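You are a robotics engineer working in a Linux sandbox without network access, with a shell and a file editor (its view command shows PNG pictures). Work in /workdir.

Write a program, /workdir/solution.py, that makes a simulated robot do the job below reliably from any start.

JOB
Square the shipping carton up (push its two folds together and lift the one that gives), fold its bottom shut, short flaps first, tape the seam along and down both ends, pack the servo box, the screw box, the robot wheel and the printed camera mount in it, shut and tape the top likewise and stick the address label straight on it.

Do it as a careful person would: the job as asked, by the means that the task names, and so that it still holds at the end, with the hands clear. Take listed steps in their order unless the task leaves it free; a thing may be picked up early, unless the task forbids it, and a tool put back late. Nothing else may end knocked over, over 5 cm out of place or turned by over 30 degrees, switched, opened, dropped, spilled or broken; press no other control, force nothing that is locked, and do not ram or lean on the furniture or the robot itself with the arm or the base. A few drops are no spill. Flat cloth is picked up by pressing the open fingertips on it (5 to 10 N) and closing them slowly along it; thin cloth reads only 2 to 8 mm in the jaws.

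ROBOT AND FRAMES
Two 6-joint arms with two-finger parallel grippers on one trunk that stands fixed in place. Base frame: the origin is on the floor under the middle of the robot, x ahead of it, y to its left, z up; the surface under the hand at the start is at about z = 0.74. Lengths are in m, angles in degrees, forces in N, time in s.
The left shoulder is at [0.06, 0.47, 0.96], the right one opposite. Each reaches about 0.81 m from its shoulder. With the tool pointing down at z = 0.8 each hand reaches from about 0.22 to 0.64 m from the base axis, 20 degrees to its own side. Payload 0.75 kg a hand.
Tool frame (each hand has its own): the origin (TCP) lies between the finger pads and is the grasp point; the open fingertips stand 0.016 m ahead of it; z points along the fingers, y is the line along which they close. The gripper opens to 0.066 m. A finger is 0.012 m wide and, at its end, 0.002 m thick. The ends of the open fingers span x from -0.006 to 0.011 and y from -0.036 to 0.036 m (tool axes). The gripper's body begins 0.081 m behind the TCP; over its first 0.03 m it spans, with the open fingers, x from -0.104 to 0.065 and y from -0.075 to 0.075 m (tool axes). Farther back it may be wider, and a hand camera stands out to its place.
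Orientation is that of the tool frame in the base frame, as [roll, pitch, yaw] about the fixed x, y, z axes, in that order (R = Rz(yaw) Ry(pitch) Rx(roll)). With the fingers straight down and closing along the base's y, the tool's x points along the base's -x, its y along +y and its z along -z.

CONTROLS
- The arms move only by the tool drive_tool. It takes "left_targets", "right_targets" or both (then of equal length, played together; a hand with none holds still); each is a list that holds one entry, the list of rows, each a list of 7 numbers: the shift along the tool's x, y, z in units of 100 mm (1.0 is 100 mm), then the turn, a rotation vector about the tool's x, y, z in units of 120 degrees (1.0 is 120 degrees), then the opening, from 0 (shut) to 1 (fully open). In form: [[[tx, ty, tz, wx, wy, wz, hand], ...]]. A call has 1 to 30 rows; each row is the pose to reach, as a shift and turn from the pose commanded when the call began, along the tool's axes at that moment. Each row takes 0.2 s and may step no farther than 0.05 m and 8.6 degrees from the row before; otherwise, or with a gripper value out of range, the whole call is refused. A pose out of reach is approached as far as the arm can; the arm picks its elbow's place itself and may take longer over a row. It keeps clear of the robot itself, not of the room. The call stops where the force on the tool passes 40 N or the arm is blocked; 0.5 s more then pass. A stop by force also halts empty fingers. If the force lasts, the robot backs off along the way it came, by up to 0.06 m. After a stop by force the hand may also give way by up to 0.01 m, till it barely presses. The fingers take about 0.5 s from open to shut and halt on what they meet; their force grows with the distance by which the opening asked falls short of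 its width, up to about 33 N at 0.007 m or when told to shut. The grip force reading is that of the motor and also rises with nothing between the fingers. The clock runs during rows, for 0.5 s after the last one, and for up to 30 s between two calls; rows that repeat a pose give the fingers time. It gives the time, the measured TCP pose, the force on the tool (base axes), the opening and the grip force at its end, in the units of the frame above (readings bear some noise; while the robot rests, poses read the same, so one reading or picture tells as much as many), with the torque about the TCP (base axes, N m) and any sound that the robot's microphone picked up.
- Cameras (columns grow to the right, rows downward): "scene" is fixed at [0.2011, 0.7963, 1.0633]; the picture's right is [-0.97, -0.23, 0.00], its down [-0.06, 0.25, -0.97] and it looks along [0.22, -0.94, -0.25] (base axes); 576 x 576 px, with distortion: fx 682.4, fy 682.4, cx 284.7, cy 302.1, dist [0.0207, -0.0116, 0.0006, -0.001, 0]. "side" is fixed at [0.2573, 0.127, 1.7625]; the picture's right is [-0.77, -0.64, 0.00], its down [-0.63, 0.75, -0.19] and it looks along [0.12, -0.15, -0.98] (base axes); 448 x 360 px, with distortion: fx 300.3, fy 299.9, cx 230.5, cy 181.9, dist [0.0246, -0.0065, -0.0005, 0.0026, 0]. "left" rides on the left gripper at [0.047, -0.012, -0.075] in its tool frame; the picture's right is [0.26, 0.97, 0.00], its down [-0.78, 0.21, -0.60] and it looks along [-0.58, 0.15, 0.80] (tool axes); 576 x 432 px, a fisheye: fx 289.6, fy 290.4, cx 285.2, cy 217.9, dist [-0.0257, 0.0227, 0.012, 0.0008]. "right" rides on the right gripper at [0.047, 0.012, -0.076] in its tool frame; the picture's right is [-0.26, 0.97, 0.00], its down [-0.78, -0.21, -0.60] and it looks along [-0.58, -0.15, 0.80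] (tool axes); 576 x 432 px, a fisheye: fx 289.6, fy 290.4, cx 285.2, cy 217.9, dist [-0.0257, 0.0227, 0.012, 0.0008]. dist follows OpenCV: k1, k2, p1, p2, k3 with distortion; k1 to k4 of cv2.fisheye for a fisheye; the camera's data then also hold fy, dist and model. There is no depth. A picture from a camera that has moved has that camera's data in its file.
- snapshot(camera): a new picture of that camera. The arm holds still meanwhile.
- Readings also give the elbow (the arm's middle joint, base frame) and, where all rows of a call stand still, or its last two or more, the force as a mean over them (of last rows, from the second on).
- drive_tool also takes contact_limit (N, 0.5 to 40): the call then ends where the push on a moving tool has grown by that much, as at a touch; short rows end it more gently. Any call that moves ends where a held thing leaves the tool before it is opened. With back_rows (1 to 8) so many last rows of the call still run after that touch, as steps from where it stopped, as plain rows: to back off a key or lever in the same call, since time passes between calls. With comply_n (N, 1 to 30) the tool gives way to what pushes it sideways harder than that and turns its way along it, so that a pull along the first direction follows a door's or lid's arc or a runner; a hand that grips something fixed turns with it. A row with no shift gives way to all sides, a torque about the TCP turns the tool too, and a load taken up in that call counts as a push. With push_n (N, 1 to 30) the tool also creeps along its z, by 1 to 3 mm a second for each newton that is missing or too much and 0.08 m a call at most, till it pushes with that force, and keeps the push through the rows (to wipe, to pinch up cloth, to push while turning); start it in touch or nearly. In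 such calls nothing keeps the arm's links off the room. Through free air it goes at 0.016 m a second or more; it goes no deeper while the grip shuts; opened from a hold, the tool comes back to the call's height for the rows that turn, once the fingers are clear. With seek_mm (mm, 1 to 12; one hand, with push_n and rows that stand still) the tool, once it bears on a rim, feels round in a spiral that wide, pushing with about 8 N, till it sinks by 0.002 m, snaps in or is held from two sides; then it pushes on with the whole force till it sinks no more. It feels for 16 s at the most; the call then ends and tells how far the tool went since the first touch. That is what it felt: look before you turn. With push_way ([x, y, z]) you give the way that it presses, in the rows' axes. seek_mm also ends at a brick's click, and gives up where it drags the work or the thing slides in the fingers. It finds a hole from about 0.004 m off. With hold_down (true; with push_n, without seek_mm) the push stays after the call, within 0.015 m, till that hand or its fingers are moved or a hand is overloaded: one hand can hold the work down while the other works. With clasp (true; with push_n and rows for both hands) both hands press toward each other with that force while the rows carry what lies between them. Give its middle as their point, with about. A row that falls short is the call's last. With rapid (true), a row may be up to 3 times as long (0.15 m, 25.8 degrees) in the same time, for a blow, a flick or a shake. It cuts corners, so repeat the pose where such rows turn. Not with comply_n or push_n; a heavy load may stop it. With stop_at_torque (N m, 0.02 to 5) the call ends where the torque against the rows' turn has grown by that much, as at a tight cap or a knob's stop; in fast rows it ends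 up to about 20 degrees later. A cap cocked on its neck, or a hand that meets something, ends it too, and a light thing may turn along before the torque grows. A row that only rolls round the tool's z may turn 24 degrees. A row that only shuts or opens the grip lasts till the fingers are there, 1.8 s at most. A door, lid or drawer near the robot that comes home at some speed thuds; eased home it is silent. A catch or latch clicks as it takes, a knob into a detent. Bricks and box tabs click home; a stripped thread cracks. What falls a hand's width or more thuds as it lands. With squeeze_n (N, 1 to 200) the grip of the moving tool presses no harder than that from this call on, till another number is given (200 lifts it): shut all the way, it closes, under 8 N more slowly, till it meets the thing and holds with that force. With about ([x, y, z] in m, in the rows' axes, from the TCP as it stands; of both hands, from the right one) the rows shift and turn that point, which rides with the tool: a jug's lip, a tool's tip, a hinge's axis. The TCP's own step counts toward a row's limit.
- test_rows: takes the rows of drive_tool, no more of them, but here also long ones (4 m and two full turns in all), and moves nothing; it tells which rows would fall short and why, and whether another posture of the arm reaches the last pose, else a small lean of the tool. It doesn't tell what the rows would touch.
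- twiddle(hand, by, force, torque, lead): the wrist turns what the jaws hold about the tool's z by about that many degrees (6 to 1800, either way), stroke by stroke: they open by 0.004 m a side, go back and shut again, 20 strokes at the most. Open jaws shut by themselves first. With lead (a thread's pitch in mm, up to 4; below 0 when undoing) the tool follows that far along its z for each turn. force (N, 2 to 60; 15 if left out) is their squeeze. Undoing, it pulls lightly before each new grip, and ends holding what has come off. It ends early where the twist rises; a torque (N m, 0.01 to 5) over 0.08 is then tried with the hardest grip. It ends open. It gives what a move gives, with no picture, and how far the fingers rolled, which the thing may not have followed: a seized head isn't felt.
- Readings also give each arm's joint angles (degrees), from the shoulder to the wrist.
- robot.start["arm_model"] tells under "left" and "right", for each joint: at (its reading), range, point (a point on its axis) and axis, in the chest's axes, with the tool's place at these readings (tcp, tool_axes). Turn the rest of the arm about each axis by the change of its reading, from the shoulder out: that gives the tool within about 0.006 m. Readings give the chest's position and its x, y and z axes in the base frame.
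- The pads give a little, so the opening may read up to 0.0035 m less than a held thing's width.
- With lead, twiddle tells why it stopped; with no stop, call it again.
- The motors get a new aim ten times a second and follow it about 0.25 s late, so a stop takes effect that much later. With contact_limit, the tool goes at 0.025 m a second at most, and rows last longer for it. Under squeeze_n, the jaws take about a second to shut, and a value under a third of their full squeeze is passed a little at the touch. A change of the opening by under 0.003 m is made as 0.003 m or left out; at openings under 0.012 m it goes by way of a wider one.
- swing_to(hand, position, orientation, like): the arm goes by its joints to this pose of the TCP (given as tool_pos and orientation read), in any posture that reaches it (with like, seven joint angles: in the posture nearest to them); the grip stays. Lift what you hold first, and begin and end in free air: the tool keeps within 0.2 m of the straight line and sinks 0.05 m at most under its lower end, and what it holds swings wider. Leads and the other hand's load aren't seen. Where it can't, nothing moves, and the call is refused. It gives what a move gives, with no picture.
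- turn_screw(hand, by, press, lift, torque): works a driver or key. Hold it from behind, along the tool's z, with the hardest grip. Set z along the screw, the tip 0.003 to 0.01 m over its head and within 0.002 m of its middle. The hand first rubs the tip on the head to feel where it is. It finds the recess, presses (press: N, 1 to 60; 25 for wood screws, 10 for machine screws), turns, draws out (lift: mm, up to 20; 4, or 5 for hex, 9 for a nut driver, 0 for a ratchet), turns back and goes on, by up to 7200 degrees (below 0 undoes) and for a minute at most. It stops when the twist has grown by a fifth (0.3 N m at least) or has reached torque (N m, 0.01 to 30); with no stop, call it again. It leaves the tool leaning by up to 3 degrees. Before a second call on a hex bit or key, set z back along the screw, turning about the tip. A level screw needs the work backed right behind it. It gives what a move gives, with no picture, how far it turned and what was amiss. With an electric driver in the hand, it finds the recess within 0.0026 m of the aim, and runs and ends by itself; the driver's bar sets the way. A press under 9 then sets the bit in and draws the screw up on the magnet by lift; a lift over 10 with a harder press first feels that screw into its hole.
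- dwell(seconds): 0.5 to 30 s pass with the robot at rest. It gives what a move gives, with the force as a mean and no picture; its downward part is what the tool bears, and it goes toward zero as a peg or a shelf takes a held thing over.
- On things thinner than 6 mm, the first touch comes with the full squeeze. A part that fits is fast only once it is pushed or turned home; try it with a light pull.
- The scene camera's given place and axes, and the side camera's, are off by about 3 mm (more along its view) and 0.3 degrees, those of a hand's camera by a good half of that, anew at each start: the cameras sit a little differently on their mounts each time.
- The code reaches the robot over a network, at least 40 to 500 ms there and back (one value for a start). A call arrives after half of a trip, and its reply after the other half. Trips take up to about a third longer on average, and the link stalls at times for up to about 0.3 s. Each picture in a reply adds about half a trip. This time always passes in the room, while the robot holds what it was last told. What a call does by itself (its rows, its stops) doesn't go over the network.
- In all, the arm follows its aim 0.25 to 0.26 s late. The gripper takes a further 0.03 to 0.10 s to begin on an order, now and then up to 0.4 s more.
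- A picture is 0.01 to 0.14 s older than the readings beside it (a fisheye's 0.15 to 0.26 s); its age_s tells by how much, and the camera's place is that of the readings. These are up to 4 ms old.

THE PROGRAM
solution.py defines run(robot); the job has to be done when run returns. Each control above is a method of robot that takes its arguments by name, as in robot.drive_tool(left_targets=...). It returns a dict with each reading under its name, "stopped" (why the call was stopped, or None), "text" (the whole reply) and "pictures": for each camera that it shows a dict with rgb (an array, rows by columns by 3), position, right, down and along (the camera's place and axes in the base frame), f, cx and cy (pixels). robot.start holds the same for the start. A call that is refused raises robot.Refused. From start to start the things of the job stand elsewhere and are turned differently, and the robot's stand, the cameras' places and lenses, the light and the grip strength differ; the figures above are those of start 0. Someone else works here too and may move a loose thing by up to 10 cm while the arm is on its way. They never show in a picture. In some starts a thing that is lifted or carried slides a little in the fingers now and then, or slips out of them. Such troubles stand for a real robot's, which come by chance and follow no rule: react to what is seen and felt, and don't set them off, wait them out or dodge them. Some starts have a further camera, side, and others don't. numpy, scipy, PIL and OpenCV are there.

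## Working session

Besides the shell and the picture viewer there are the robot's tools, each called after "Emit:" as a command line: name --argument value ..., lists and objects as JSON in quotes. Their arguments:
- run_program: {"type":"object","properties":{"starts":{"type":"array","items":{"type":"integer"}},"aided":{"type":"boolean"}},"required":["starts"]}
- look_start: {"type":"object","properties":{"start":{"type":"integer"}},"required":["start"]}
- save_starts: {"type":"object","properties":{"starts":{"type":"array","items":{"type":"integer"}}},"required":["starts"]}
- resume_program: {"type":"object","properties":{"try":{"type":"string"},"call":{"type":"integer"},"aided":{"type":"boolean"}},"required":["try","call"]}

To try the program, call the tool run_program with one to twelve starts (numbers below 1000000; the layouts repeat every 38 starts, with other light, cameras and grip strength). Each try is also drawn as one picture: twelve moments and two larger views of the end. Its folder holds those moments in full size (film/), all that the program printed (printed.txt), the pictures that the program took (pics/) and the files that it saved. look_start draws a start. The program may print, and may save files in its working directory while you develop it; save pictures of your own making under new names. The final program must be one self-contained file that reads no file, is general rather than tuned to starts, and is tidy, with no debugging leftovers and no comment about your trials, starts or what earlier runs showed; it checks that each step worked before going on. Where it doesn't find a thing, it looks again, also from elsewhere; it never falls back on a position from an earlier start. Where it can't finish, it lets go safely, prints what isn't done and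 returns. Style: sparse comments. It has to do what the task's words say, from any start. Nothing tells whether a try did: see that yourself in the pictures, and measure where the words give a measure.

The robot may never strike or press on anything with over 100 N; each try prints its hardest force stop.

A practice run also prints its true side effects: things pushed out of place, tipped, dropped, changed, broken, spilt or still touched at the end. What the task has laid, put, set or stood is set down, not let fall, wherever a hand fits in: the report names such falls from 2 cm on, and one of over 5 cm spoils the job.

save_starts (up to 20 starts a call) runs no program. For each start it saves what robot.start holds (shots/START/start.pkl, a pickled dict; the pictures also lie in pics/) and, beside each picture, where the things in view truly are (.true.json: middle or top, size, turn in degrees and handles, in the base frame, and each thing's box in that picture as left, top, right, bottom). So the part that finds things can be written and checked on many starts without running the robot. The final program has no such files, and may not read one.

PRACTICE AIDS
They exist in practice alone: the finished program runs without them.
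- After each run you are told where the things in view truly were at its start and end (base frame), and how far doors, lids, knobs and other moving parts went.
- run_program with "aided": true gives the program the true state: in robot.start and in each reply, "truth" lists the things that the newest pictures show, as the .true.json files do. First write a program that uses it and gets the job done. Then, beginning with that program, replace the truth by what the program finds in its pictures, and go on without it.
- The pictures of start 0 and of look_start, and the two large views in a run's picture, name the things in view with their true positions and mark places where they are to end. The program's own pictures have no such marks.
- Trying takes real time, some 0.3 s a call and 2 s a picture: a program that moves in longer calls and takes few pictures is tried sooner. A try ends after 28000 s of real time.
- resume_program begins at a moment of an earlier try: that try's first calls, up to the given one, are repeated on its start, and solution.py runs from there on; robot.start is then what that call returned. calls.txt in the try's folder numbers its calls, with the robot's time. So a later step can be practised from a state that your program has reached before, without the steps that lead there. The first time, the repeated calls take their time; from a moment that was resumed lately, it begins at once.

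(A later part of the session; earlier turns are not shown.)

```bash
cd /workdir && cat src/job5.py src/job6.py
```

```text
    def straddle(self, height=0.0, push=FREE):
        """The open left hand with a finger on each long flap."""
        top, u, w = self.rim()
        return (*by_tip(top - 0.062 * u + (height + 0.008) * Z, pointing(self.box[2], 50)), OPEN, push)

    def hold_shut(self):
        arm = self.left
        self.bot.travel({arm: [self.straddle(0.08), self.straddle()]}, self.height, OPEN)
        self.bot.move({arm: [self.straddle(0.055)]})
        self.bot.settle(arm)
        self.bot.move({arm: [self.straddle(0.03, -4 * Z), self.straddle(0.01, -12 * Z), self.straddle(0, -16 * Z)]}, step=0.01, insist=2)

    def gun_arc(self, place, rises):
        """The right hand on the handle while the gun leans by so many degrees on its nose."""
        centre, axes = gun_frame(*place)
        spots = [centre + axes @ GUN_GRIP + 0.23 * ((1 - cos(rise)) * axes[:, 0] / 2 + sin(rise) * Z) for rise in rises]
        arcs = ([(p, pointing(place[2] + skew, dip, 180 * (axes[2, 2] < 0))) for p in spots] for skew in (0, 16, -16) for dip in (75, 90, 105))
        return max(arcs, key=lambda arc: min(self.right.ease(arc), 3))

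    def lift_gun(self, place):
        """Lifts the gun by the end of its handle and lets it swing into line with the hand; False if the grip misses."""
        arm = self.right
        pose, *arc = self.gun_arc(place, (0, 15, 30, 45, 60, 75))
        self.bot.move({arm: [(*hover(pose, 0.05), 0.05)]})
        self.bot.settle(arm)
        if not self.descend(arm, pose):
            return False
        self.bot.grip(arm, 0, squeeze_n=200)
        if not 0.012 < arm.gap < 0.028:
            self.release(arm, pose, OPEN)
            return False
        self.astray = True
        arm.carry(arm.gap)
        hanging = arc[-1][0] + 0.04 * Z, frame(-Z, y=pose[1][:, 1])
        self.bot.move({arm: [(*point, None, 2 * Z) for point in arc] + [moved(arc[-1], 0.04 * Z), hanging]}, step=0.025, insist=1)
        for squeeze in (20, 12, 8, 200):
            self.bot.grip(arm, 0, squeeze_n=squeeze)
        arm.carry(arm.gap, pose, ROLLER, 3.0)
        self.bot.move({arm: [(None, None, None, FREE)]})
        return True

    def take_gun(self):
        arm = self.right
        for _ in range(4):
            (pose,) = self.gun_arc(self.gun, [0])
            self.bot.travel({arm: [moved(hover(pose, 0.16), 0.04 * heading(self.gun[2])), pose]}, self.height, OPEN)
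            before, found = self.gun, find_gun([self.bot.look(arm)], around(self.gun, 0.14))
            if found is None:
                found = find_gun(self.views(zip(OVER_GUN), [arm]))
            self.gun = before if found is None else found
            if found is not None and norm((found - before) * (1, 1, 0.002)) < 0.04 and self.lift_gun(found):
                return
        self.astray = True
        raise Failed('the tape gun could not be taken')

    def lay_gun(self):
        arm = self.right
        arc = self.gun_arc(self.gun, (80, 68, 56, 44, 32, 20, 10, 4, 0))
        self.bot.travel({arm: [moved(arc[0], 0.03 * Z)] + arc}, 1.06)
        arm.carry(arm.width)
        self.bot.move({arm: arc}, step=0.02, insist=1)
        self.release(arm, arc[-1], 0.03)
        self.astray = False

    def topple(self, place):
        """Rolls the gun by its handle from its edge onto a side, where there is room onto its plate."""
        arm, (centre, axes), plans = self.right, gun_frame(*place), []
        spot = centre + axes @ GUN_GRIP
        spot[2] = max(spot[2], TABLE + 0.023)
        for side, about, dip in itertools.product((-1, 1), (0, 180), (75, 88)):
            way = side * axes[:, 2]
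            edge, rolls = flat(spot) + 0.027 * way + TABLE * Z, [turn(np.cross(Z, way), k) for k in (0, 12, 24, 36, 48)]
            path = [(edge + R @ (spot - edge), R @ pointing(place[2], dip) @ turn(Z, about)) for R in rolls]
            room = clearance(footprint(*(centre + 0.08 * way)[:2], place[2], 0.3, 0.1), [self.body()])
            plans.append((min(self.grade(arm, [hover(path[0])] + path, OPEN, [self.body()]), room / 0.01, 0.6) - 0.1 * side, path))
        path = max(plans, key=lambda plan: plan[0])[1]
        self.bot.travel({arm: [hover(path[0])] + path}, self.height, OPEN)
        self.bot.move({arm: [hover(path[0], 0.04)]})
        self.bot.settle(arm)
        if self.descend(arm, path[0]):
            self.bot.grip(arm, 0, squeeze_n=200)
            self.bot.move({arm: path[1:] + [(None, None, OPEN)] * 3}, step=0.01, insist=2)
            away = moved(path[-1], -0.05 * path[-1][1][:, 2])
            self.bot.move({arm: [away, moved(away, 0.06 * Z)]}, step=0.015, insist=1)

    def retrieve_gun(self):
        """Finds the gun where it fell and lays it back where it was taken."""
        self.rest(self.left)
        for _ in range(5):
            place = find_fallen(self.views(zip(OVER_GUN), [self.right]))
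            if place is None:
                break
            place[2] = self.gun[2] + wrap(place[2] - self.gun[2])
            if place[3] % 180:
                self.topple(place)
            elif place[3] == 0 and norm((place[:3] - self.gun) * (1, 1, 0.002)) < 0.035:
                self.gun, self.astray = place[:3], False
                return
            else:
                arc = self.gun_arc(place, (0, 45, 75))
                self.bot.travel({self.right: [hover(arc[0])] + arc}, self.height, OPEN)
                if self.lift_gun(place):
                    return self.lay_gun()
        raise Failed('the tape gun could not be picked up again')

    def rolling(self, along, height, lean, play=0.0, push=FREE):
        """The right hand with the gun's roller at a place by the seam; play is how far its nose has yielded upwards in the grip."""
        top, u, w = self.rim()
        nose = self.right.nose + play * Y
        R = frame(slant(-u, lean), x=-w) @ spun(np.cross(unit(nose), unit(ROLLER)))
        return top + along * u + (height + 0.003) * Z - R @ nose, R, 0, push

    def see_roller(self, along=None):
        """Finds with the left camera how far the gun has swung aside; along is where its roller bears on the seam."""
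        arm, (top, u, w), shot = self.right, self.rim(), self.bot.look(self.left)
        p, R = arm.pose
        centre = p + R @ arm.nose
        if along is not None:
            centre = top + along * u + 0.015 * Z + (centre - top) @ w * w
        up, k = unit(np.cross(centre - shot.eye, w)), np.arange(-90, 91) / 1000
        tape = shot.at(shot.colour('tape'), shot.project(centre + k[:, None, None] * w + k[95:125, None] * up))
        bands = np.convolve(tape.mean(1), np.ones(55), 'same') / 48
        if bands.max() > 0.4:
            arm.nose = arm.nose + X * k[bands > bands.max() - 0.02].mean() / (R[:, 0] @ w)
        return bands.max() > 0.4

    def tape(self):
        """Tapes from the middle of the seam to its right end and down the wall, and cuts."""
        def roll(*where, step=0.012):
            self.bot.move({self.left: [self.straddle(0, hold)], arm: [moved(self.rolling(*where), aside * w)]}, step=step, insist=1)
            heard.append(self.bot.heard)

        def steer():
            return np.clip(aside + 0.7 * (arm.short @ w - aside), -0.02, 0.02)

        arm, (top, u, w), hold, aside, heard = self.right, self.rim(), -16 * Z, 0.0, []
        self.bot.travel({arm: [self.rolling(0.02, 0.07, 42), self.rolling(0, 0, 33, 0.034), self.rolling(0.122, -0.04, 4)]}, 1.15)
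        for height in (0.04, 0.026):
            if not self.see_roller():
                raise Failed('the tape gun is not to be seen')
            roll(-0.024, height, 40, step=0.03)
            self.bot.settle(arm)
        self.see_roller()
        roll(-0.024, 0.012, 40)
        for along, lean in ((-0.022, 34), (-0.008, 34), (0.01, 35), (0.03, 35), (0.05, 34), (0.07, 29), (0.086, 21), (0.098, 12)):
            roll(along, 0.012, lean, 0.034, 1.5 * u - 4.5 * Z)
            self.see_roller(along)
            aside = steer()
        hold = hold + 4 * u
        roll(0.108, 0.012, 5, 0, 2 * u)
        for out, low in ((0.128, -0.014), (0.136, -0.022)):
            roll(out, 0.01, 4, 0, 2 * u)
            wall, aside = 0.12, steer()
            roll(out + max(0, arm.short @ u), low, 3)
            for height in np.linspace(low, -0.039, 4):
                roll(wall, height, 3, 0, -6.5 * u)
                wall, aside = np.clip(wall - arm.short @ u, 0.106, 0.13), steer()
            if arm.short[2] > -0.006:
                break
        aside = 0.0
        roll(0.138, -0.045, 8, -0.02)
        roll(0.14, -0.038, 50, -0.02, step=0.03)
        self.bot.settle(arm)
        for out, lean, force in ((0.008, 51, 0), (0.002, 52, 4), (0, 53, 6), (0, 56, 6), (-0.003, 52, 8), (-0.003, 48, 8), (-0.005, 55, 9), (-0.005, 60, 9)):
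            roll(wall + out, -0.038, lean, -0.02, -force * u)
            if 'snap' in heard[-1]:
                break
        roll(0.16, -0.025, 54, -0.02, step=0.02)
        self.bot.move({self.left: [self.straddle(), self.straddle(0.08)]}, step=0.02, insist=1)

    def see_tape(self):
        """Whether the left and the right half of the seam are taped, each with its tail down the wall."""
        shots = self.see_box(self.flaps(90, 90, 90, 90), self.flaps(53, 90, 53, 90))
        if min(self.box[4::2]) < 62:
            return False, False
        top, u, w = self.rim()
        self.bot.travel({arm: [(top - 0.09 * way - 0.17 * slant(way, 38), pointing(bearing(way), 52))]
                         for arm, way in ((self.left, u), (self.right, -u))}, self.height, OPEN)
        shots += [self.bot.look(arm) for arm in self.arms]
        return [least_tape(shots, top + 0.003 * Z, end * u, w) > 0.12 for end in (-1, 1)]

    def seal(self):
        """Tapes one half of the seam, turns the carton round and tapes the other."""
        for attempt in range(6):
            left, right = self.see_tape() if attempt or min(self.box[4::2]) > 62 else (False, False)
            if left and right:
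                self.taped = True
                return
            self.turn_box(-93, right)
            self.hold_shut()
            self.take_gun()
            self.tape()
            self.lay_gun()
        raise Failed('the seam could not be taped')

    def cage(self, by, shift):
        """Paths on which the open hands, each astride one of two opposite upright edges, turn the carton and shift it."""
        def path(arm, corner, dip, follow):
            poses, home = [], 120 if arm is self.left else -100
            for out, up, t in [(0.021, 0.06, 0), (0.021, 0.016, 0)] + [(0.003, 0, t) for t in np.linspace(0, 1, 7)] + [(0.025, 0, 1), (0.025, 0.06, 1)]:
                yaw = self.box[2] + by * t
                away = yaw + corner
                tip = top + t * shift + turn(Z, yaw) @ (np.sign(heading(corner)) * (0.1085, 0.0785, 0)) + (out - 0.033) * heading(away)
                lean = away + np.clip((1 - follow) * wrap(home - away), -32, 32)
                poses.append(by_tip(tip + (up - 0.035) * Z, frame(slant(-heading(lean), dip), y=heading(away - 90))))
            return poses

        top, plans = self.rim()[0], []
        for corner in (45, 135, 225, 315):
            if abs(wrap(self.box[2] + by / 2 + corner - 120)) < 65:
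                best = {arm: max(((self.grade(arm, poses, OPEN, self.fixtures()), poses) for dip in dips for follow in (1, 0.6, 0.2)
                                  for poses in [path(arm, corner + 90 - 90 * arm.side, dip, follow)]), key=lambda plan: plan[0])
                        for arm, dips in ((self.left, (55, 63, 47)), (self.right, (68, 76, 60)))}
                plans.append((min(grade for grade, _ in best.values()), {arm: poses for arm, (_, poses) in best.items()}))
        return max(plans, key=lambda plan: plan[0])

    def turn_box(self, yaw, about=False):
        """Turns the standing carton to a direction, or by half a turn more, and brings it back to the site."""
        for _ in range(8):
            by, shift = yaw - 180 * about - self.box[2], flat(self.site - self.box[:3])
            if abs(by) < 6 and norm(shift) < 0.022:
                self.box[2] += 180 * about
                return
            for strokes in (1, 2, 3, 4):
                grade, paths = self.cage(by / strokes, shift)
                if grade > 0.6 and abs(by) < 100 * strokes:
                    break
            self.bot.travel(paths, self.height, OPEN)
            self.bot.settle(*self.arms, within=0.004, tries=1)
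            self.bot.move({arm: path[1:2] for arm, path in paths.items()}, step=0.015)
            if min(arm.short[2] for arm in self.arms) > -0.012:
                self.follow({arm: path[2:-2] for arm, path in paths.items()}, 0.014, 0.3)
                self.withdraw({arm: path[-2:] for arm, path in paths.items()})
            guess = self.box + np.r_[shift[:2], by / strokes, np.zeros(5)]
            self.see_box(guess, (guess + self.box) / 2, self.box)
        raise Failed('the carton could not be turned')

    def tip_over(self):
        """Clasps the end walls by their upper near corners and lays the carton on its far wall, the open end towards the robot."""
        def at(arm, spot, roll, force=0.0, out=0.0):
            way = u * arm.side
            spot = spot - (0.108 + out) * way
            p, R, gap = by_pad(spot, bearing(way), 55, OPEN)
            return spot + turn(u, -roll) @ (p - spot), turn(u, -roll) @ R, gap, force * way

        if self.tube is not None:
            return
        self.turn_box(-83)
        top, u, w = self.rim()
        corner = top - 0.06 * w - 0.02 * Z
        edge = flat(top) + (self.front + 0.025 + 0.105 * abs(u[0]) - top[0]) / w[0] * w + TABLE * Z
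        reach = math.hypot(0.138, corner[2] - TABLE)
        arc = [(edge + reach * (sin(a) * w + cos(a) * Z), roll) for a, roll in ((6, 10), (16, 10), (26, 6), (36, 2), (44, -2), (50, -4))]
        lifted, hanging, end = (corner + 0.02 * Z, -10), (edge + (reach + 0.005) * Z, 8), arc[-1][0]
        self.bot.travel({arm: [at(arm, corner + 0.04 * Z, -12, 0, 0.02)] + [at(arm, *spot) for spot in [(corner, -12), hanging] + arc]
                         for arm in self.arms}, self.height, OPEN)
        self.bot.move({arm: [at(arm, corner, -12, 0, 0.015)] for arm in self.arms})
        self.bot.settle(*self.arms)
        self.tube = np.r_[(edge + (ON_FLAPS + 0.015) * w)[:2], self.box[2], 90]
        self.bot.move({arm: [at(arm, corner, -12, force) for force in (0, 4, 8, 8)] for arm in self.arms}, step=0.008)
        for _ in range(3):
            for spot, roll in [lifted, hanging] + arc:
                if not self.bot.move({arm: [at(arm, spot, roll, 8)] for arm in self.arms}, step=0.01) or max(arm.short[2] for arm in self.arms) < -0.011:
                    lifted = vec(*spot[:2], hanging[0][2] + 0.008), 8  # its lower edge came down too far out
                    break
            else:
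                break
        self.bot.move({arm: [at(arm, end, -4), at(arm, end, -4, 0, 0.022), (), at(arm, end + 0.06 * Z, 0, 0, 0.027)] for arm in self.arms}, step=0.015)
        self.see_carton()
        if self.tube is None:
            raise Failed('the carton did not tip over')

    def stowing(self, name, height=0.0):
        """The right hand with an item over its place in the carton, leaning so that it keeps off the flaps."""
        (top, u, w), (along, side) = self.rim(), SLOTS[name]
        end = np.sign(along)
        R = turn(w, -6 * end) @ turn(u, 13 * side) @ pointing(bearing(-end * u), 90)
        along = np.interp(height, (0.035, 0.05), (along, end * min(abs(along), 0.03)))
        return flat(top) + along * u + 0.032 * side * w + (TABLE + 0.038 + height) * Z, R

    def lower(self, name):
        """Brings the held item down into the carton; False if something is in the way."""
        arm = self.right
        for height in (0.09, 0.075, 0.062, 0.05, 0.035, 0.018, 0):
            self.bot.move({arm: [self.stowing(name, height)]}, step=0.02)
            if arm.pose[0][2] > self.stowing(name, height)[0][2] + 0.012:
                return False
            self.bot.settle(arm, within=0.003, tries=int(height in (0.09, 0.035)))
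        return True

    def upright_grip(self, name, place):
        """The grade of the right hand's best grip from straight above, across the item's narrow side, and that grip."""
        solids = self.obstacles(name)
        grips = [grasp for grasp in grasps(name) if grasp[1] == 90 and (grasp[0] % 180 == 0 or name in ROUND_ABOUT)]
        return max((self.grade(self.right, [holding(place, grasp), hover(holding(place, grasp))], OPEN, solids), grasp)
                   for grasp in grips)

    def convey(self, name):
        """Brings an item to the dock, within the right hand's reach, or first clears the dock."""
        spots = [np.r_[self.dock + (dx, dy), yaw] for dy in (0, -0.015, 0.015) for dx in (0, 0.03, 0.06) for yaw in range(0, 360, 30)]
        spots = [spot for spot in spots if clearance(footprint(*spot, *ITEMS[name][1][:2]), self.obstacles(name)) > 0.01]
        grades = [self.upright_grip(name, spot)[0] for spot in spots]
        spots = [spot for spot, grade in zip(spots, grades) if grade > max(0.6 * max(grades), 0.1)]
        if not spots:
            name = min(self.items, key=lambda other: norm(self.items[other][:2] - self.dock) + (other == name))
            spots = self.parking(self.left, name, footprint(*self.dock, 0, 0.2, 0.1))
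        grade, grasp, target, arm = max(((*self.plan_shift(arm, name, spots), arm) for arm in self.arms), key=lambda plan: plan[0])
        if grade <= 0:
            return self.nudge(name)
        self.shift(arm, name, grasp, target)

    def stow(self, name):
        arm, (grade, grasp) = self.right, self.upright_grip(name, self.items[name])
        if grade <= 0 or not self.pick(arm, name, grasp):
            return
        self.bot.travel({arm: [self.stowing(name, 0.16), self.stowing(name)]}, self.height)
        if self.lower(name):
            self.open(arm, 0.013)
        above = arm.pose[0][2] - self.stowing(name)[0][2]
        self.bot.move({arm: [self.stowing(name, height) for height in (0.035, 0.05, 0.16) if height > above]}, step=0.025, insist=1)
        if arm.width:
            self.put_down(arm, arm.origin, self.height)
        self.see_box(self.box)

    def stowed(self, name):
        """Whether an item shows on the carton's floor, seen from straight above."""
        self.rest(self.left)
        self.bot.travel({self.right: [self.stowing(name, 0.2)]}, self.height, OPEN)
        place, score = spot_item([self.bot.look(self.right)], name, around(self.box, 0.11))
        top, u, w = self.rim()
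        return score > 0.15 and (np.abs((place - top)[:2] @ np.c_[u, w][:2]) < (LONG / 2, WIDE / 2)).all()

    def pack(self, name):
        for _ in range(6):
            self.spread()
            if self.stowed(name):
                del self.items[name]
                return
            if self.upright_grip(name, self.items[name])[0] < 0.3:
                self.convey(name)
                self.see_box(self.box)
            self.stow(name)
        raise Failed('the %s could not be packed' % name)
```

```bash
cd /workdir && cat src/job7.py src/main_dev.py src/dbg.py exp/stand_in.py exp/r1.py exp/r2.py
```

```text
    def plan_label(self):
        """The grade of the left hand's best skew against the label, that skew, and the way onto the loose end and off the feeder."""
        def plan(skew, dip):
            path = [on_label(end - back * way + up * Z, yaw, dip, skew) for back, up in ((0.032, 0.03), (0.03, 0.005), (0, 0), (0.01, 0.03), (0.035, 0.09))]
            laying = [on_label(aim - back * u + up * Z, bearing(u), 22, skew) for back, up in ((0, 0.075), (0, 0.006), (0.07, 0.012))]
            room = clearance(hand_points(path, 0.03), [solid(*self.box[:3], (0.218, 0.158, 0.106))])
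            return min(self.left.ease(path) / 9, room / 0.012, self.left.ease(laying) / 15, 1), skew, path

        (x, y, yaw), (top, u, w) = self.label, self.rim()
        way, aim = heading(yaw), top - 0.045 * u - LABEL_ASIDE * w
        end = vec(x, y, LABEL_Z + 0.002) - LABEL[0] / 2 * way
        return max((plan(skew, dip) for skew in (0, -8, 8, -15, 15, -22, -30, 30, -38) for dip in (20, 27, 34)), key=lambda plan: plan[0])

    def take_label(self):
        """Pinches the label's loose end and peels it off the feeder; gives the hand's skew against it."""
        arm = self.left
        if self.plan_label()[0] < 0.8:
            self.turn_box(-80)
        self.rest(self.right)
        self.see_label()
        _, skew, path = self.plan_label()
        self.bot.travel({arm: path}, self.height, 0.024)
        self.bot.move({arm: path[1:2]})
        self.bot.settle(arm)
        self.bot.move({arm: path[2:3]}, step=0.015)
        self.bot.settle(arm, within=0.003, tries=1)
        self.bot.grip(arm, 0, squeeze_n=15)
        self.bot.wait(0.5)
        self.bot.move({arm: path[3:]}, step=0.012, insist=2)
        return skew

    def smoothing(self, along, gap, height=0.0, push=FREE):
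        top, u, w = self.rim()
        return (*by_tip(top + along * u - LABEL_ASIDE * w + (height + 0.002) * Z, pointing(bearing(-u), 65)), gap, push)

    def lay_label(self, skew):
        """Lines the held label up over the near flap, lays it down and presses its far end on; False if the hand is empty."""
        def at(back, up, dip=20, gap=0.0):
            return (*on_label(end - back * u + up * Z, yaw, dip, skew), gap)

        left, right, (top, u, w) = self.left, self.right, self.rim()
        end = aim = top - 0.045 * u - 0.008 * w + 0.002 * Z
        yaw, guess = bearing(u), np.r_[aim[:2], bearing(u), aim[2] + 0.075]
        self.bot.travel({right: [(aim + 0.18 * u + 0.17 * Z, pointing(bearing(-u), 55))]}, HIGH, OPEN)
        self.bot.travel({left: [at(0, 0.075), at(0.014, 0.006, 25), at(0.07, 0.012, 25)]}, 0.99)
        for _ in range(4):
            self.bot.settle(left)
            shots = [self.bot.look(right)]
            fit = max((Fit(shots, lambda x: [held_label(*x)], guess + (0, 0, k, 0), (0.012, 0.012, 10, 0.005), (24, 16, 10, 6, 4, 3)[skip:])
                       for k in (0, -12, 12) for skip in (0, 2)), key=lambda fit: fit.share)
            if fit.share < 0.3 or norm(end - aim) > 0.035:
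                return False
            off = (guess - fit.x) * (1 if fit.share > 0.65 else 0.5)
            end, yaw = end + flat(off), yaw + off[2]
            if norm(off[:3] * (1, 1, 0.002)) < 0.005:
                break
            self.bot.move({left: [at(0, 0.075)]})
        end = end + (0.008 - LABEL_ASIDE) * w
        self.bot.move({left: [at(0, 0.075)]})
        self.bot.settle(left)
        for pose in (at(0, 0.052), at(0.003, 0.035), at(0.007, 0.02, 22), at(0.01, 0.007, 25)):
            self.bot.move({left: [pose]}, step=0.01)
            left.correct(0.5)
        self.bot.travel({right: [self.smoothing(0.045, 0.04, 0.03), self.smoothing(0, 0.04)]}, 0.9, 0.04)
        self.bot.settle(right)
        for along in (0.045, 0.015):
            self.bot.move({right: [self.smoothing(along, 0.04, 0.008), self.smoothing(along, 0.04, 0, -6 * Z), ()]}, step=0.012)
            if along > 0.02:
                self.bot.move({right: [self.smoothing(along, 0.04, 0.008)]})
        self.bot.move({left: [at(0.01, 0.011, 25, 0.014)] * 3 + [at(0.06, 0.011, 25, 0.014), at(0.09, 0.08, 35, OPEN)]}, step=0.01, insist=2, squeeze_n=200)
        return True

    def smooth_label(self):
        """The left hand steadies the carton while the right hand strokes the label from end to end."""
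        top, u, w = self.rim()
        steady = [(*by_tip(top - 0.088 * u + 0.04 * w + up * Z, pointing(bearing(u), 50)), 0.03, -force * Z) for up, force in ((0.04, 0), (0.002, 0), (0.002, 12))]
        self.bot.travel({self.left: steady}, 0.9, 0.03)
        self.bot.move({self.left: steady}, step=0.015)
        for gap in (0.052, 0.018):
            for end in (-0.052, 0.052):
                self.bot.move({self.right: [self.smoothing(self.right.goal[0] @ u - top @ u - 0.007, None, 0.012), self.smoothing(0, gap, 0.012), (),
                                            self.smoothing(0, gap, 0, -5 * Z), self.smoothing(end, gap, 0, 2 * np.sign(end) * u - 5 * Z)]}, step=0.012)
        self.bot.move({self.left: steady[::-1], self.right: [self.smoothing(0.052, 0.018), self.smoothing(0.052, 0.018, 0.05)]}, step=0.02)

    def stick_label(self):
        for _ in range(3):
            skew = self.take_label()
            if self.lay_label(skew):
                self.smooth_label()
                shots, (top, u, w) = self.see_box(self.box), self.rim()
                fit = Fit(shots, lambda x: [label(*x, top[2] + 0.002)], np.r_[(top - LABEL_ASIDE * w)[:2], bearing(u)], PLACE, (20, 12, 6, 4, 3))
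                if fit.share < 0.5 or abs(fit.x[2] - bearing(u)) > 6:
                    raise Failed('the label does not lie straight')
                return
            self.bot.grip(self.left, OPEN, squeeze_n=200)
        raise Failed('the label could not be taken')

    def return_feeder(self):
        if self.slid:
            self.slide_feeder(0.02 - self.slid)

    def let_go(self):
        """Lays down what the hands hold and takes them clear."""
        for arm in self.arms:
            if arm.origin is None:
                arm.carry()
                self.bot.move({arm: [(*arm.pose, None, FREE)]}, step=0.02, insist=1)
                self.open(arm)
            self.bot.move({arm: [(None, None, None, FREE), arm.highest(arm.aim, arm.goal[0][2] + 0.06)]}, step=0.02, insist=1)
        if self.right.weight:
            self.lay_gun()
        for arm in sorted(self.arms, key=lambda arm: -arm.side * arm.goal[0][1]):
            if arm.width:
                self.put_down(arm, arm.origin, self.height)
            self.rest(arm)

    def review(self):
        """Looks where the things are after a mishap."""
        if self.gun is None:
            return
        if self.items:
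            shots = self.views(SURVEY + FARTHER)
            found = {name: find_item(shots, name, WHOLE_TOP) for name in self.items}
            self.items.update({name: place for name, place in found.items() if place is not None})
        self.see_carton()
        if self.astray:
            self.retrieve_gun()


def _wrap(cls, name, after=None):
    old = getattr(cls, name)
    def new(self, *a, **k):
        r = old(self, *a, **k)
        say(name, *(after(self, r, *a) if after else ()))
        return r
    setattr(cls, name, new)


_best_fit = best_fit
def best_fit(*a, **k):
    f = _best_fit(*a, **k)
    say('fit', iv(f.x * np.r_[1000, 1000, np.ones(len(f.x) - 2)]), 'share %.2f' % f.share, *state())
    return f


_move = Robot.move
def _moved(self, ways, *a, **k):
    r = _move(self, ways, *a, **k)
    self.moved = list(ways)
    if self.heard.strip() and not self.loud: say('~', self.heard.strip()[7:], gun_state(JOB).split('ro')[-1])
    if getattr(self, 'loud', False) and not k.get('spin') == 8: hands('')
    return r
Robot.move = _moved


def stages(job, todo, ck=None):
    import traceback
    if ck: restore(job, '/workdir/runs/%s/ck_%s.pkl' % ck)
    for name, step in todo:
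        for k in range(TRIES):
            try:
                if k: job.let_go(); job.review()
                step()
                mark(job, name)
                break
            except Exception as e:
                say('FAILED', repr(e), *[l.strip()[20:] for l in traceback.format_exc().split('\n') if 'line' in l][-4:] * (not isinstance(e, Failed) or 'reach [' in repr(e) or 'way of' in repr(e) or 'slipped' in repr(e)))
                if k == 0: mark(job, 'failed_' + name)
                if k + 1 == TRIES or not isinstance(e, Failed): return print('FAILED', repr(e))
    job.let_go()


TRIES = 6


def true_rim(job):
    top, u, w = job.rim(); c = truth().get('shipping carton')
    if not c: return top, u, w
    u = heading(c['yaw']) * np.sign(heading(c['yaw']) @ u); w = np.cross(Z, u); f = np.array(c['centre'])
    return f + w * 0.0769 * np.sign((top - f) @ w) + TALL / 2 * Z, u, w


def gun_state(job):
    from scipy.optimize import least_squares
    g = truth().get('red tape gun')
    if not g or not job.right.weight: return ''
    p, R = job.right.pose
    c, h, H = np.array(g['centre']), np.array(g['handles'][0]), np.column_stack([Z, Y, -X])
    def held(x):
        G = R @ turn(Y, x[2]) @ turn(X, x[3]) @ H
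        return p - G @ (GUN_GRIP + vec(x[0], 0, x[1])) + R[:, 1] * x[4], G
    def res(x):
        o, G = held(x)
        return np.r_[(o - c) / 0.001, (o + G @ vec(-0.094, -0.018, 0) - h) / 0.001, x / vec(0.02, 0.02, 20, 20, 0.003)]
    G = held(least_squares(res, np.zeros(5), x_scale=[0.01, 0.01, 5, 5, 0.01]).x)[1]
    ro = c + G @ vec(0.141, -0.05, 0); top, u, w = true_rim(job); B = np.column_stack([u, w, Z]); g = B.T @ G
    return 'n %s/%s ro %s phi %.0f/%.0f' % (iv(R.T @ (ro - p) * 1000), iv(job.right.nose * 1000), iv((ro - top - 0.003 * Z) @ B * 1000), math.degrees(math.atan2(-g[2, 0], -g[0, 0])), math.degrees(math.asin(g[2, 2])))


_hands = hands
def hands(tag=''):
    _hands(tag + ' ' + (gun_state(JOB) if 'JOB' in globals() else ''))
_jinit = Job.__init__
def _jstart(self, robot):
    _jinit(self, robot)
    global JOB
    JOB = self
Job.__init__ = _jstart
for _n in ('fold_short', 'bend_long', 'crease', 'fold_long', 'hold_shut', 'take_gun', 'lay_gun', 'tape', 'stand', 'spread', 'tip_over'):
    _wrap(Job, _n, lambda s, r, *a: state())
_wrap(Job, 'lower', lambda s, r, *a: (a[0], r, iv(s.right.short * 1000), iv(s.box * np.r_[1000, 1000, np.ones(6)]), *state()))
_least = least_tape
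def least_tape(*a):
    r = _least(*a); say('least_tape %.2f' % r); return r
_tape = Job.tape
def _taping(self):
    truth(['scene']); r = _tape(self); truth(['scene']); return r
Job.tape = _taping
_see_roller = Job.see_roller
def _sr(self, *a):
    r = _see_roller(self, *a)
    if not r: say('NO ROLLER', a)
    truth(['scene'] * 0)
    return r
Job.see_roller = _sr
def label_state():
    T = truth(['scene']); l, c = T.get('address label'), T.get('shipping carton')
    if not l or not c: return (l and iv(np.array(l['centre']) * 1000),)
    top, u, w = true_rim(JOB)
    return 'label', iv((np.array(l['centre']) - top) @ np.column_stack([u, w, Z]) * 1000), 'yaw %.0f' % wrap(l['yaw'] - c['yaw'] - 90, 180), l['foot_top_z']
for _n in ('take_label', 'lay_label', 'smooth_label'):
    _wrap(Job, _n, lambda s, r, *a: (r, *label_state()))
for _n in ('bend', 'drag', 'nudge', 'search'):
    _wrap(Job, _n, lambda s, r, *a: ())
def item_state(s, r, arm, name, grasp, *a):
    t = truth().get(name.replace('camera', 'printed camera'))
    return arm.name[0], name[:5], r, grasp[:2], iv(s.items[name] * (1000, 1000, 1)), t and iv(np.array(t['centre']) * 1000)
for _n in ('pick', 'shift'):
    _wrap(Job, _n, item_state)
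def gun_truth():
    g = truth().get('red tape gun')
    return g and '%s %.0f tilt %s' % (iv(np.array(g['centre']) * 1000), g['yaw'], g.get('tilt'))
_fallen = find_fallen
def find_fallen(shots):
    r = _fallen(shots); say('fallen', r if r is None else iv(r * (1000, 1000, 1, 1)), 'true', gun_truth()); return r
for _n in ('topple', 'retrieve_gun'):
    _wrap(Job, _n, lambda s, r, *a: (gun_truth(),))


import json as _json, pickle as _pickle, os as _os, time as _time
np.set_printoptions(precision=4, suppress=True, linewidth=200)
_init, _take = Robot.__init__, Robot.take


class _Api:
    def __init__(self, robot, bot):
        self._r, self._bot = robot, bot

    def __getattr__(self, name):
        return getattr(self._r, name)

    def snapshot(self, camera):
        reply = self._r.snapshot(camera=camera)
        _note(self._bot, reply)
        return reply


def _note(self, reply):
    self.last.update({k: v for k, v in reply.items() if k != 'pictures'})
    self.calls += 1
    with open('log.jsonl', 'a') as f:
        f.write(_json.dumps({'n': self.calls, 't': self.last['time_s'], 'heard': self.heard.strip(), 'stopped': reply.get('stopped'), 'truth': reply.get('truth'), 'pic': list(reply.get('pictures') or ()),
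                             'white': {a.name: list(map(float, a.white)) for a in self.arms if a.white is not None}, 'tag': getattr(self, 'tag', ''),
                             **{a.name: {'angles': a.angles.tolist(), 'faults': a.faults.tolist(), 'aim': a.aim.tolist(), 'short': a.short.tolist(), 'gap': a.gap, 'force': a.force.tolist(), 'grip': self.last[a.name + '_gripper_force']} for a in self.arms}}) + '\n')


def _start(self, robot):
    self.last, self.calls = {k: v for k, v in robot.start.items() if k != 'pictures'}, 0
    _init(self, robot)
    self.api = _Api(robot, self)
    self.loud = 0
    global BOT
    BOT = self


def _keep(self, reply):
    r = _take(self, reply)
    _note(self, reply)
    if reply.get('stopped'): say('STOP', str(reply['stopped'])[:90])
    elif re.search('reach|short|clear', reply['text']): say('SHORT', *[l[:200] for l in reply['text'].split('\n') if re.search('reach|short|clear', l)])
    return r


Robot.__init__, Robot.take = _start, _keep


def truth(cams=()):
    for c in cams:
        BOT.api.snapshot(camera=c)
    return {t['name'].replace('shipping carton ', ''): t for t in BOT.last.get('truth') or []}


def say(*a):
    with open('say.txt', 'a') as f:
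        print('%.0f #%d' % (BOT.last['time_s'], BOT.calls), *a, file=f)


def mm(v):
    return (np.asarray(v) * 1000).round().astype(int)


def mark(job, name):
    arms = {a.name: dict(vars(a)) for a in job.arms}
    own = {k: v for k, v in vars(job).items() if k not in ('bot', 'left', 'right', 'arms', 'held')}
    _pickle.dump((arms, own, BOT.calls, BOT.last), open('ck_%s.pkl' % name, 'wb'))
    say('MARK', name)


def restore(job, path):
    arms, own, BOT.calls, BOT.last = _pickle.load(open(path, 'rb'))
    for a in job.arms:
        vars(a).update(arms[a.name])
    for a in job.arms:
        vars(a).setdefault('width', 0.0); vars(a).setdefault('origin', None)
    if 'taped' not in own:
        name = path.split('ck_')[1][:-4]
        own = {k: v for k, v in own.items() if k not in ('flat', 'height', 'body')}
        own['taped'] = name not in ('survey', 'square', 'stood', 'folded')
        own['box' if name in ('survey', 'square', 'tipped') else 'tube'] = None
    vars(job).update(own)


def state():
    T = truth()
    c = T.get('shipping carton')
    return (c and '(%s %.0f)' % (iv(np.array(c['centre']) * 1000), c['yaw']), ' '.join('%s=%.0f' % (''.join(w[0] for w in k.split()), t['now']) for k, t in sorted(T.items()) if 'now' in t and abs(t['now']) > 1.5 and k not in ('back wall', 'right wall')))


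def hands(tag=''):
    c, parts = state()
    say(tag, *('%s %s F %s g%.0f' % (a.name[0], iv(a.short * 1000), iv(a.force), a.gap * 1000) for a in getattr(BOT, 'moved', BOT.arms)[-1 if BOT.loud == 1 else 0:]),
        *((c, parts) if (c, parts) != getattr(BOT, 'said', 0) else ()), BOT.heard.strip()[7:])
    BOT.said = c, parts


def iv(v):
    return ','.join('%d' % round(x) for x in v)


def loud(on):
    BOT.loud = on


def todo(job, first, last):
    steps = [('survey', job.survey), ('square', job.square_up), ('stood', lambda: job.stand(ON_FLAPS)), ('folded', job.fold), ('sealed', job.seal),
             ('tipped', job.tip_over), ('upright', lambda: job.stand(ON_BOTTOM)), *[(n, (lambda k=k: job.pack(k))) for n, k in zip(('servo', 'screw', 'wheel', 'packed'), ITEMS)], ('folded2', job.fold), ('sealed2', job.seal), ('labelled', job.stick_label), ('label', job.return_feeder)]
    names = [n for n, _ in steps]
    return steps[names.index(first):names.index(last) + 1]


def resync(job, robot, run, name):
    restore(job, '/workdir/runs/%s/ck_%s.pkl' % (run, name))
    BOT.last.update({k: v for k, v in robot.start.items() if k != 'pictures'})
    for a in job.arms:
        a.read(robot.start); a.opening = a.gap; a.rest()
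    for a in job.arms:
        job.bot.swing(a, a.q)


def auto(robot, last='label', tweak=None):
    import glob, os
    job = Job(robot); best = []
    for f in sorted(glob.glob('/workdir/runs/*/say.txt'))[::-1][:80]:
        for l in open(f):
            w = l.split()
            if len(w) > 3 and w[2] == 'MARK' and abs(float(w[0]) - robot.start['time_s']) < 12:
                r = _pickle.load(open(os.path.dirname(f) + '/ck_%s.pkl' % w[3], 'rb'))[3]
                best.append((norm(vec(*r['left_tool_pos']) - robot.start['left_tool_pos']) + norm(vec(*r['right_tool_pos']) - robot.start['right_tool_pos']) + abs(float(w[0]) - robot.start['time_s']) / 1000, f.split('/')[-2], w[3]))
    _, run, name = min(best)
    say('RESUME', run, name, '%.4f' % _)
    resync(job, robot, run, name)
    if tweak: tweak(job)
    steps = todo(job, 'survey', last); names = [n for n, _ in steps]
    if name.startswith('failed_'):
        job.let_go(); job.review()
    stages(job, steps[names.index(name[7:]) if name.startswith('failed_') else names.index(name) + 1:])


def run(robot):
    job = Job(robot)
    stages(job, todo(job, 'survey', 'label'))


def run(robot):
    global TRIES
    TRIES = 1
    auto(robot, 'folded')
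```

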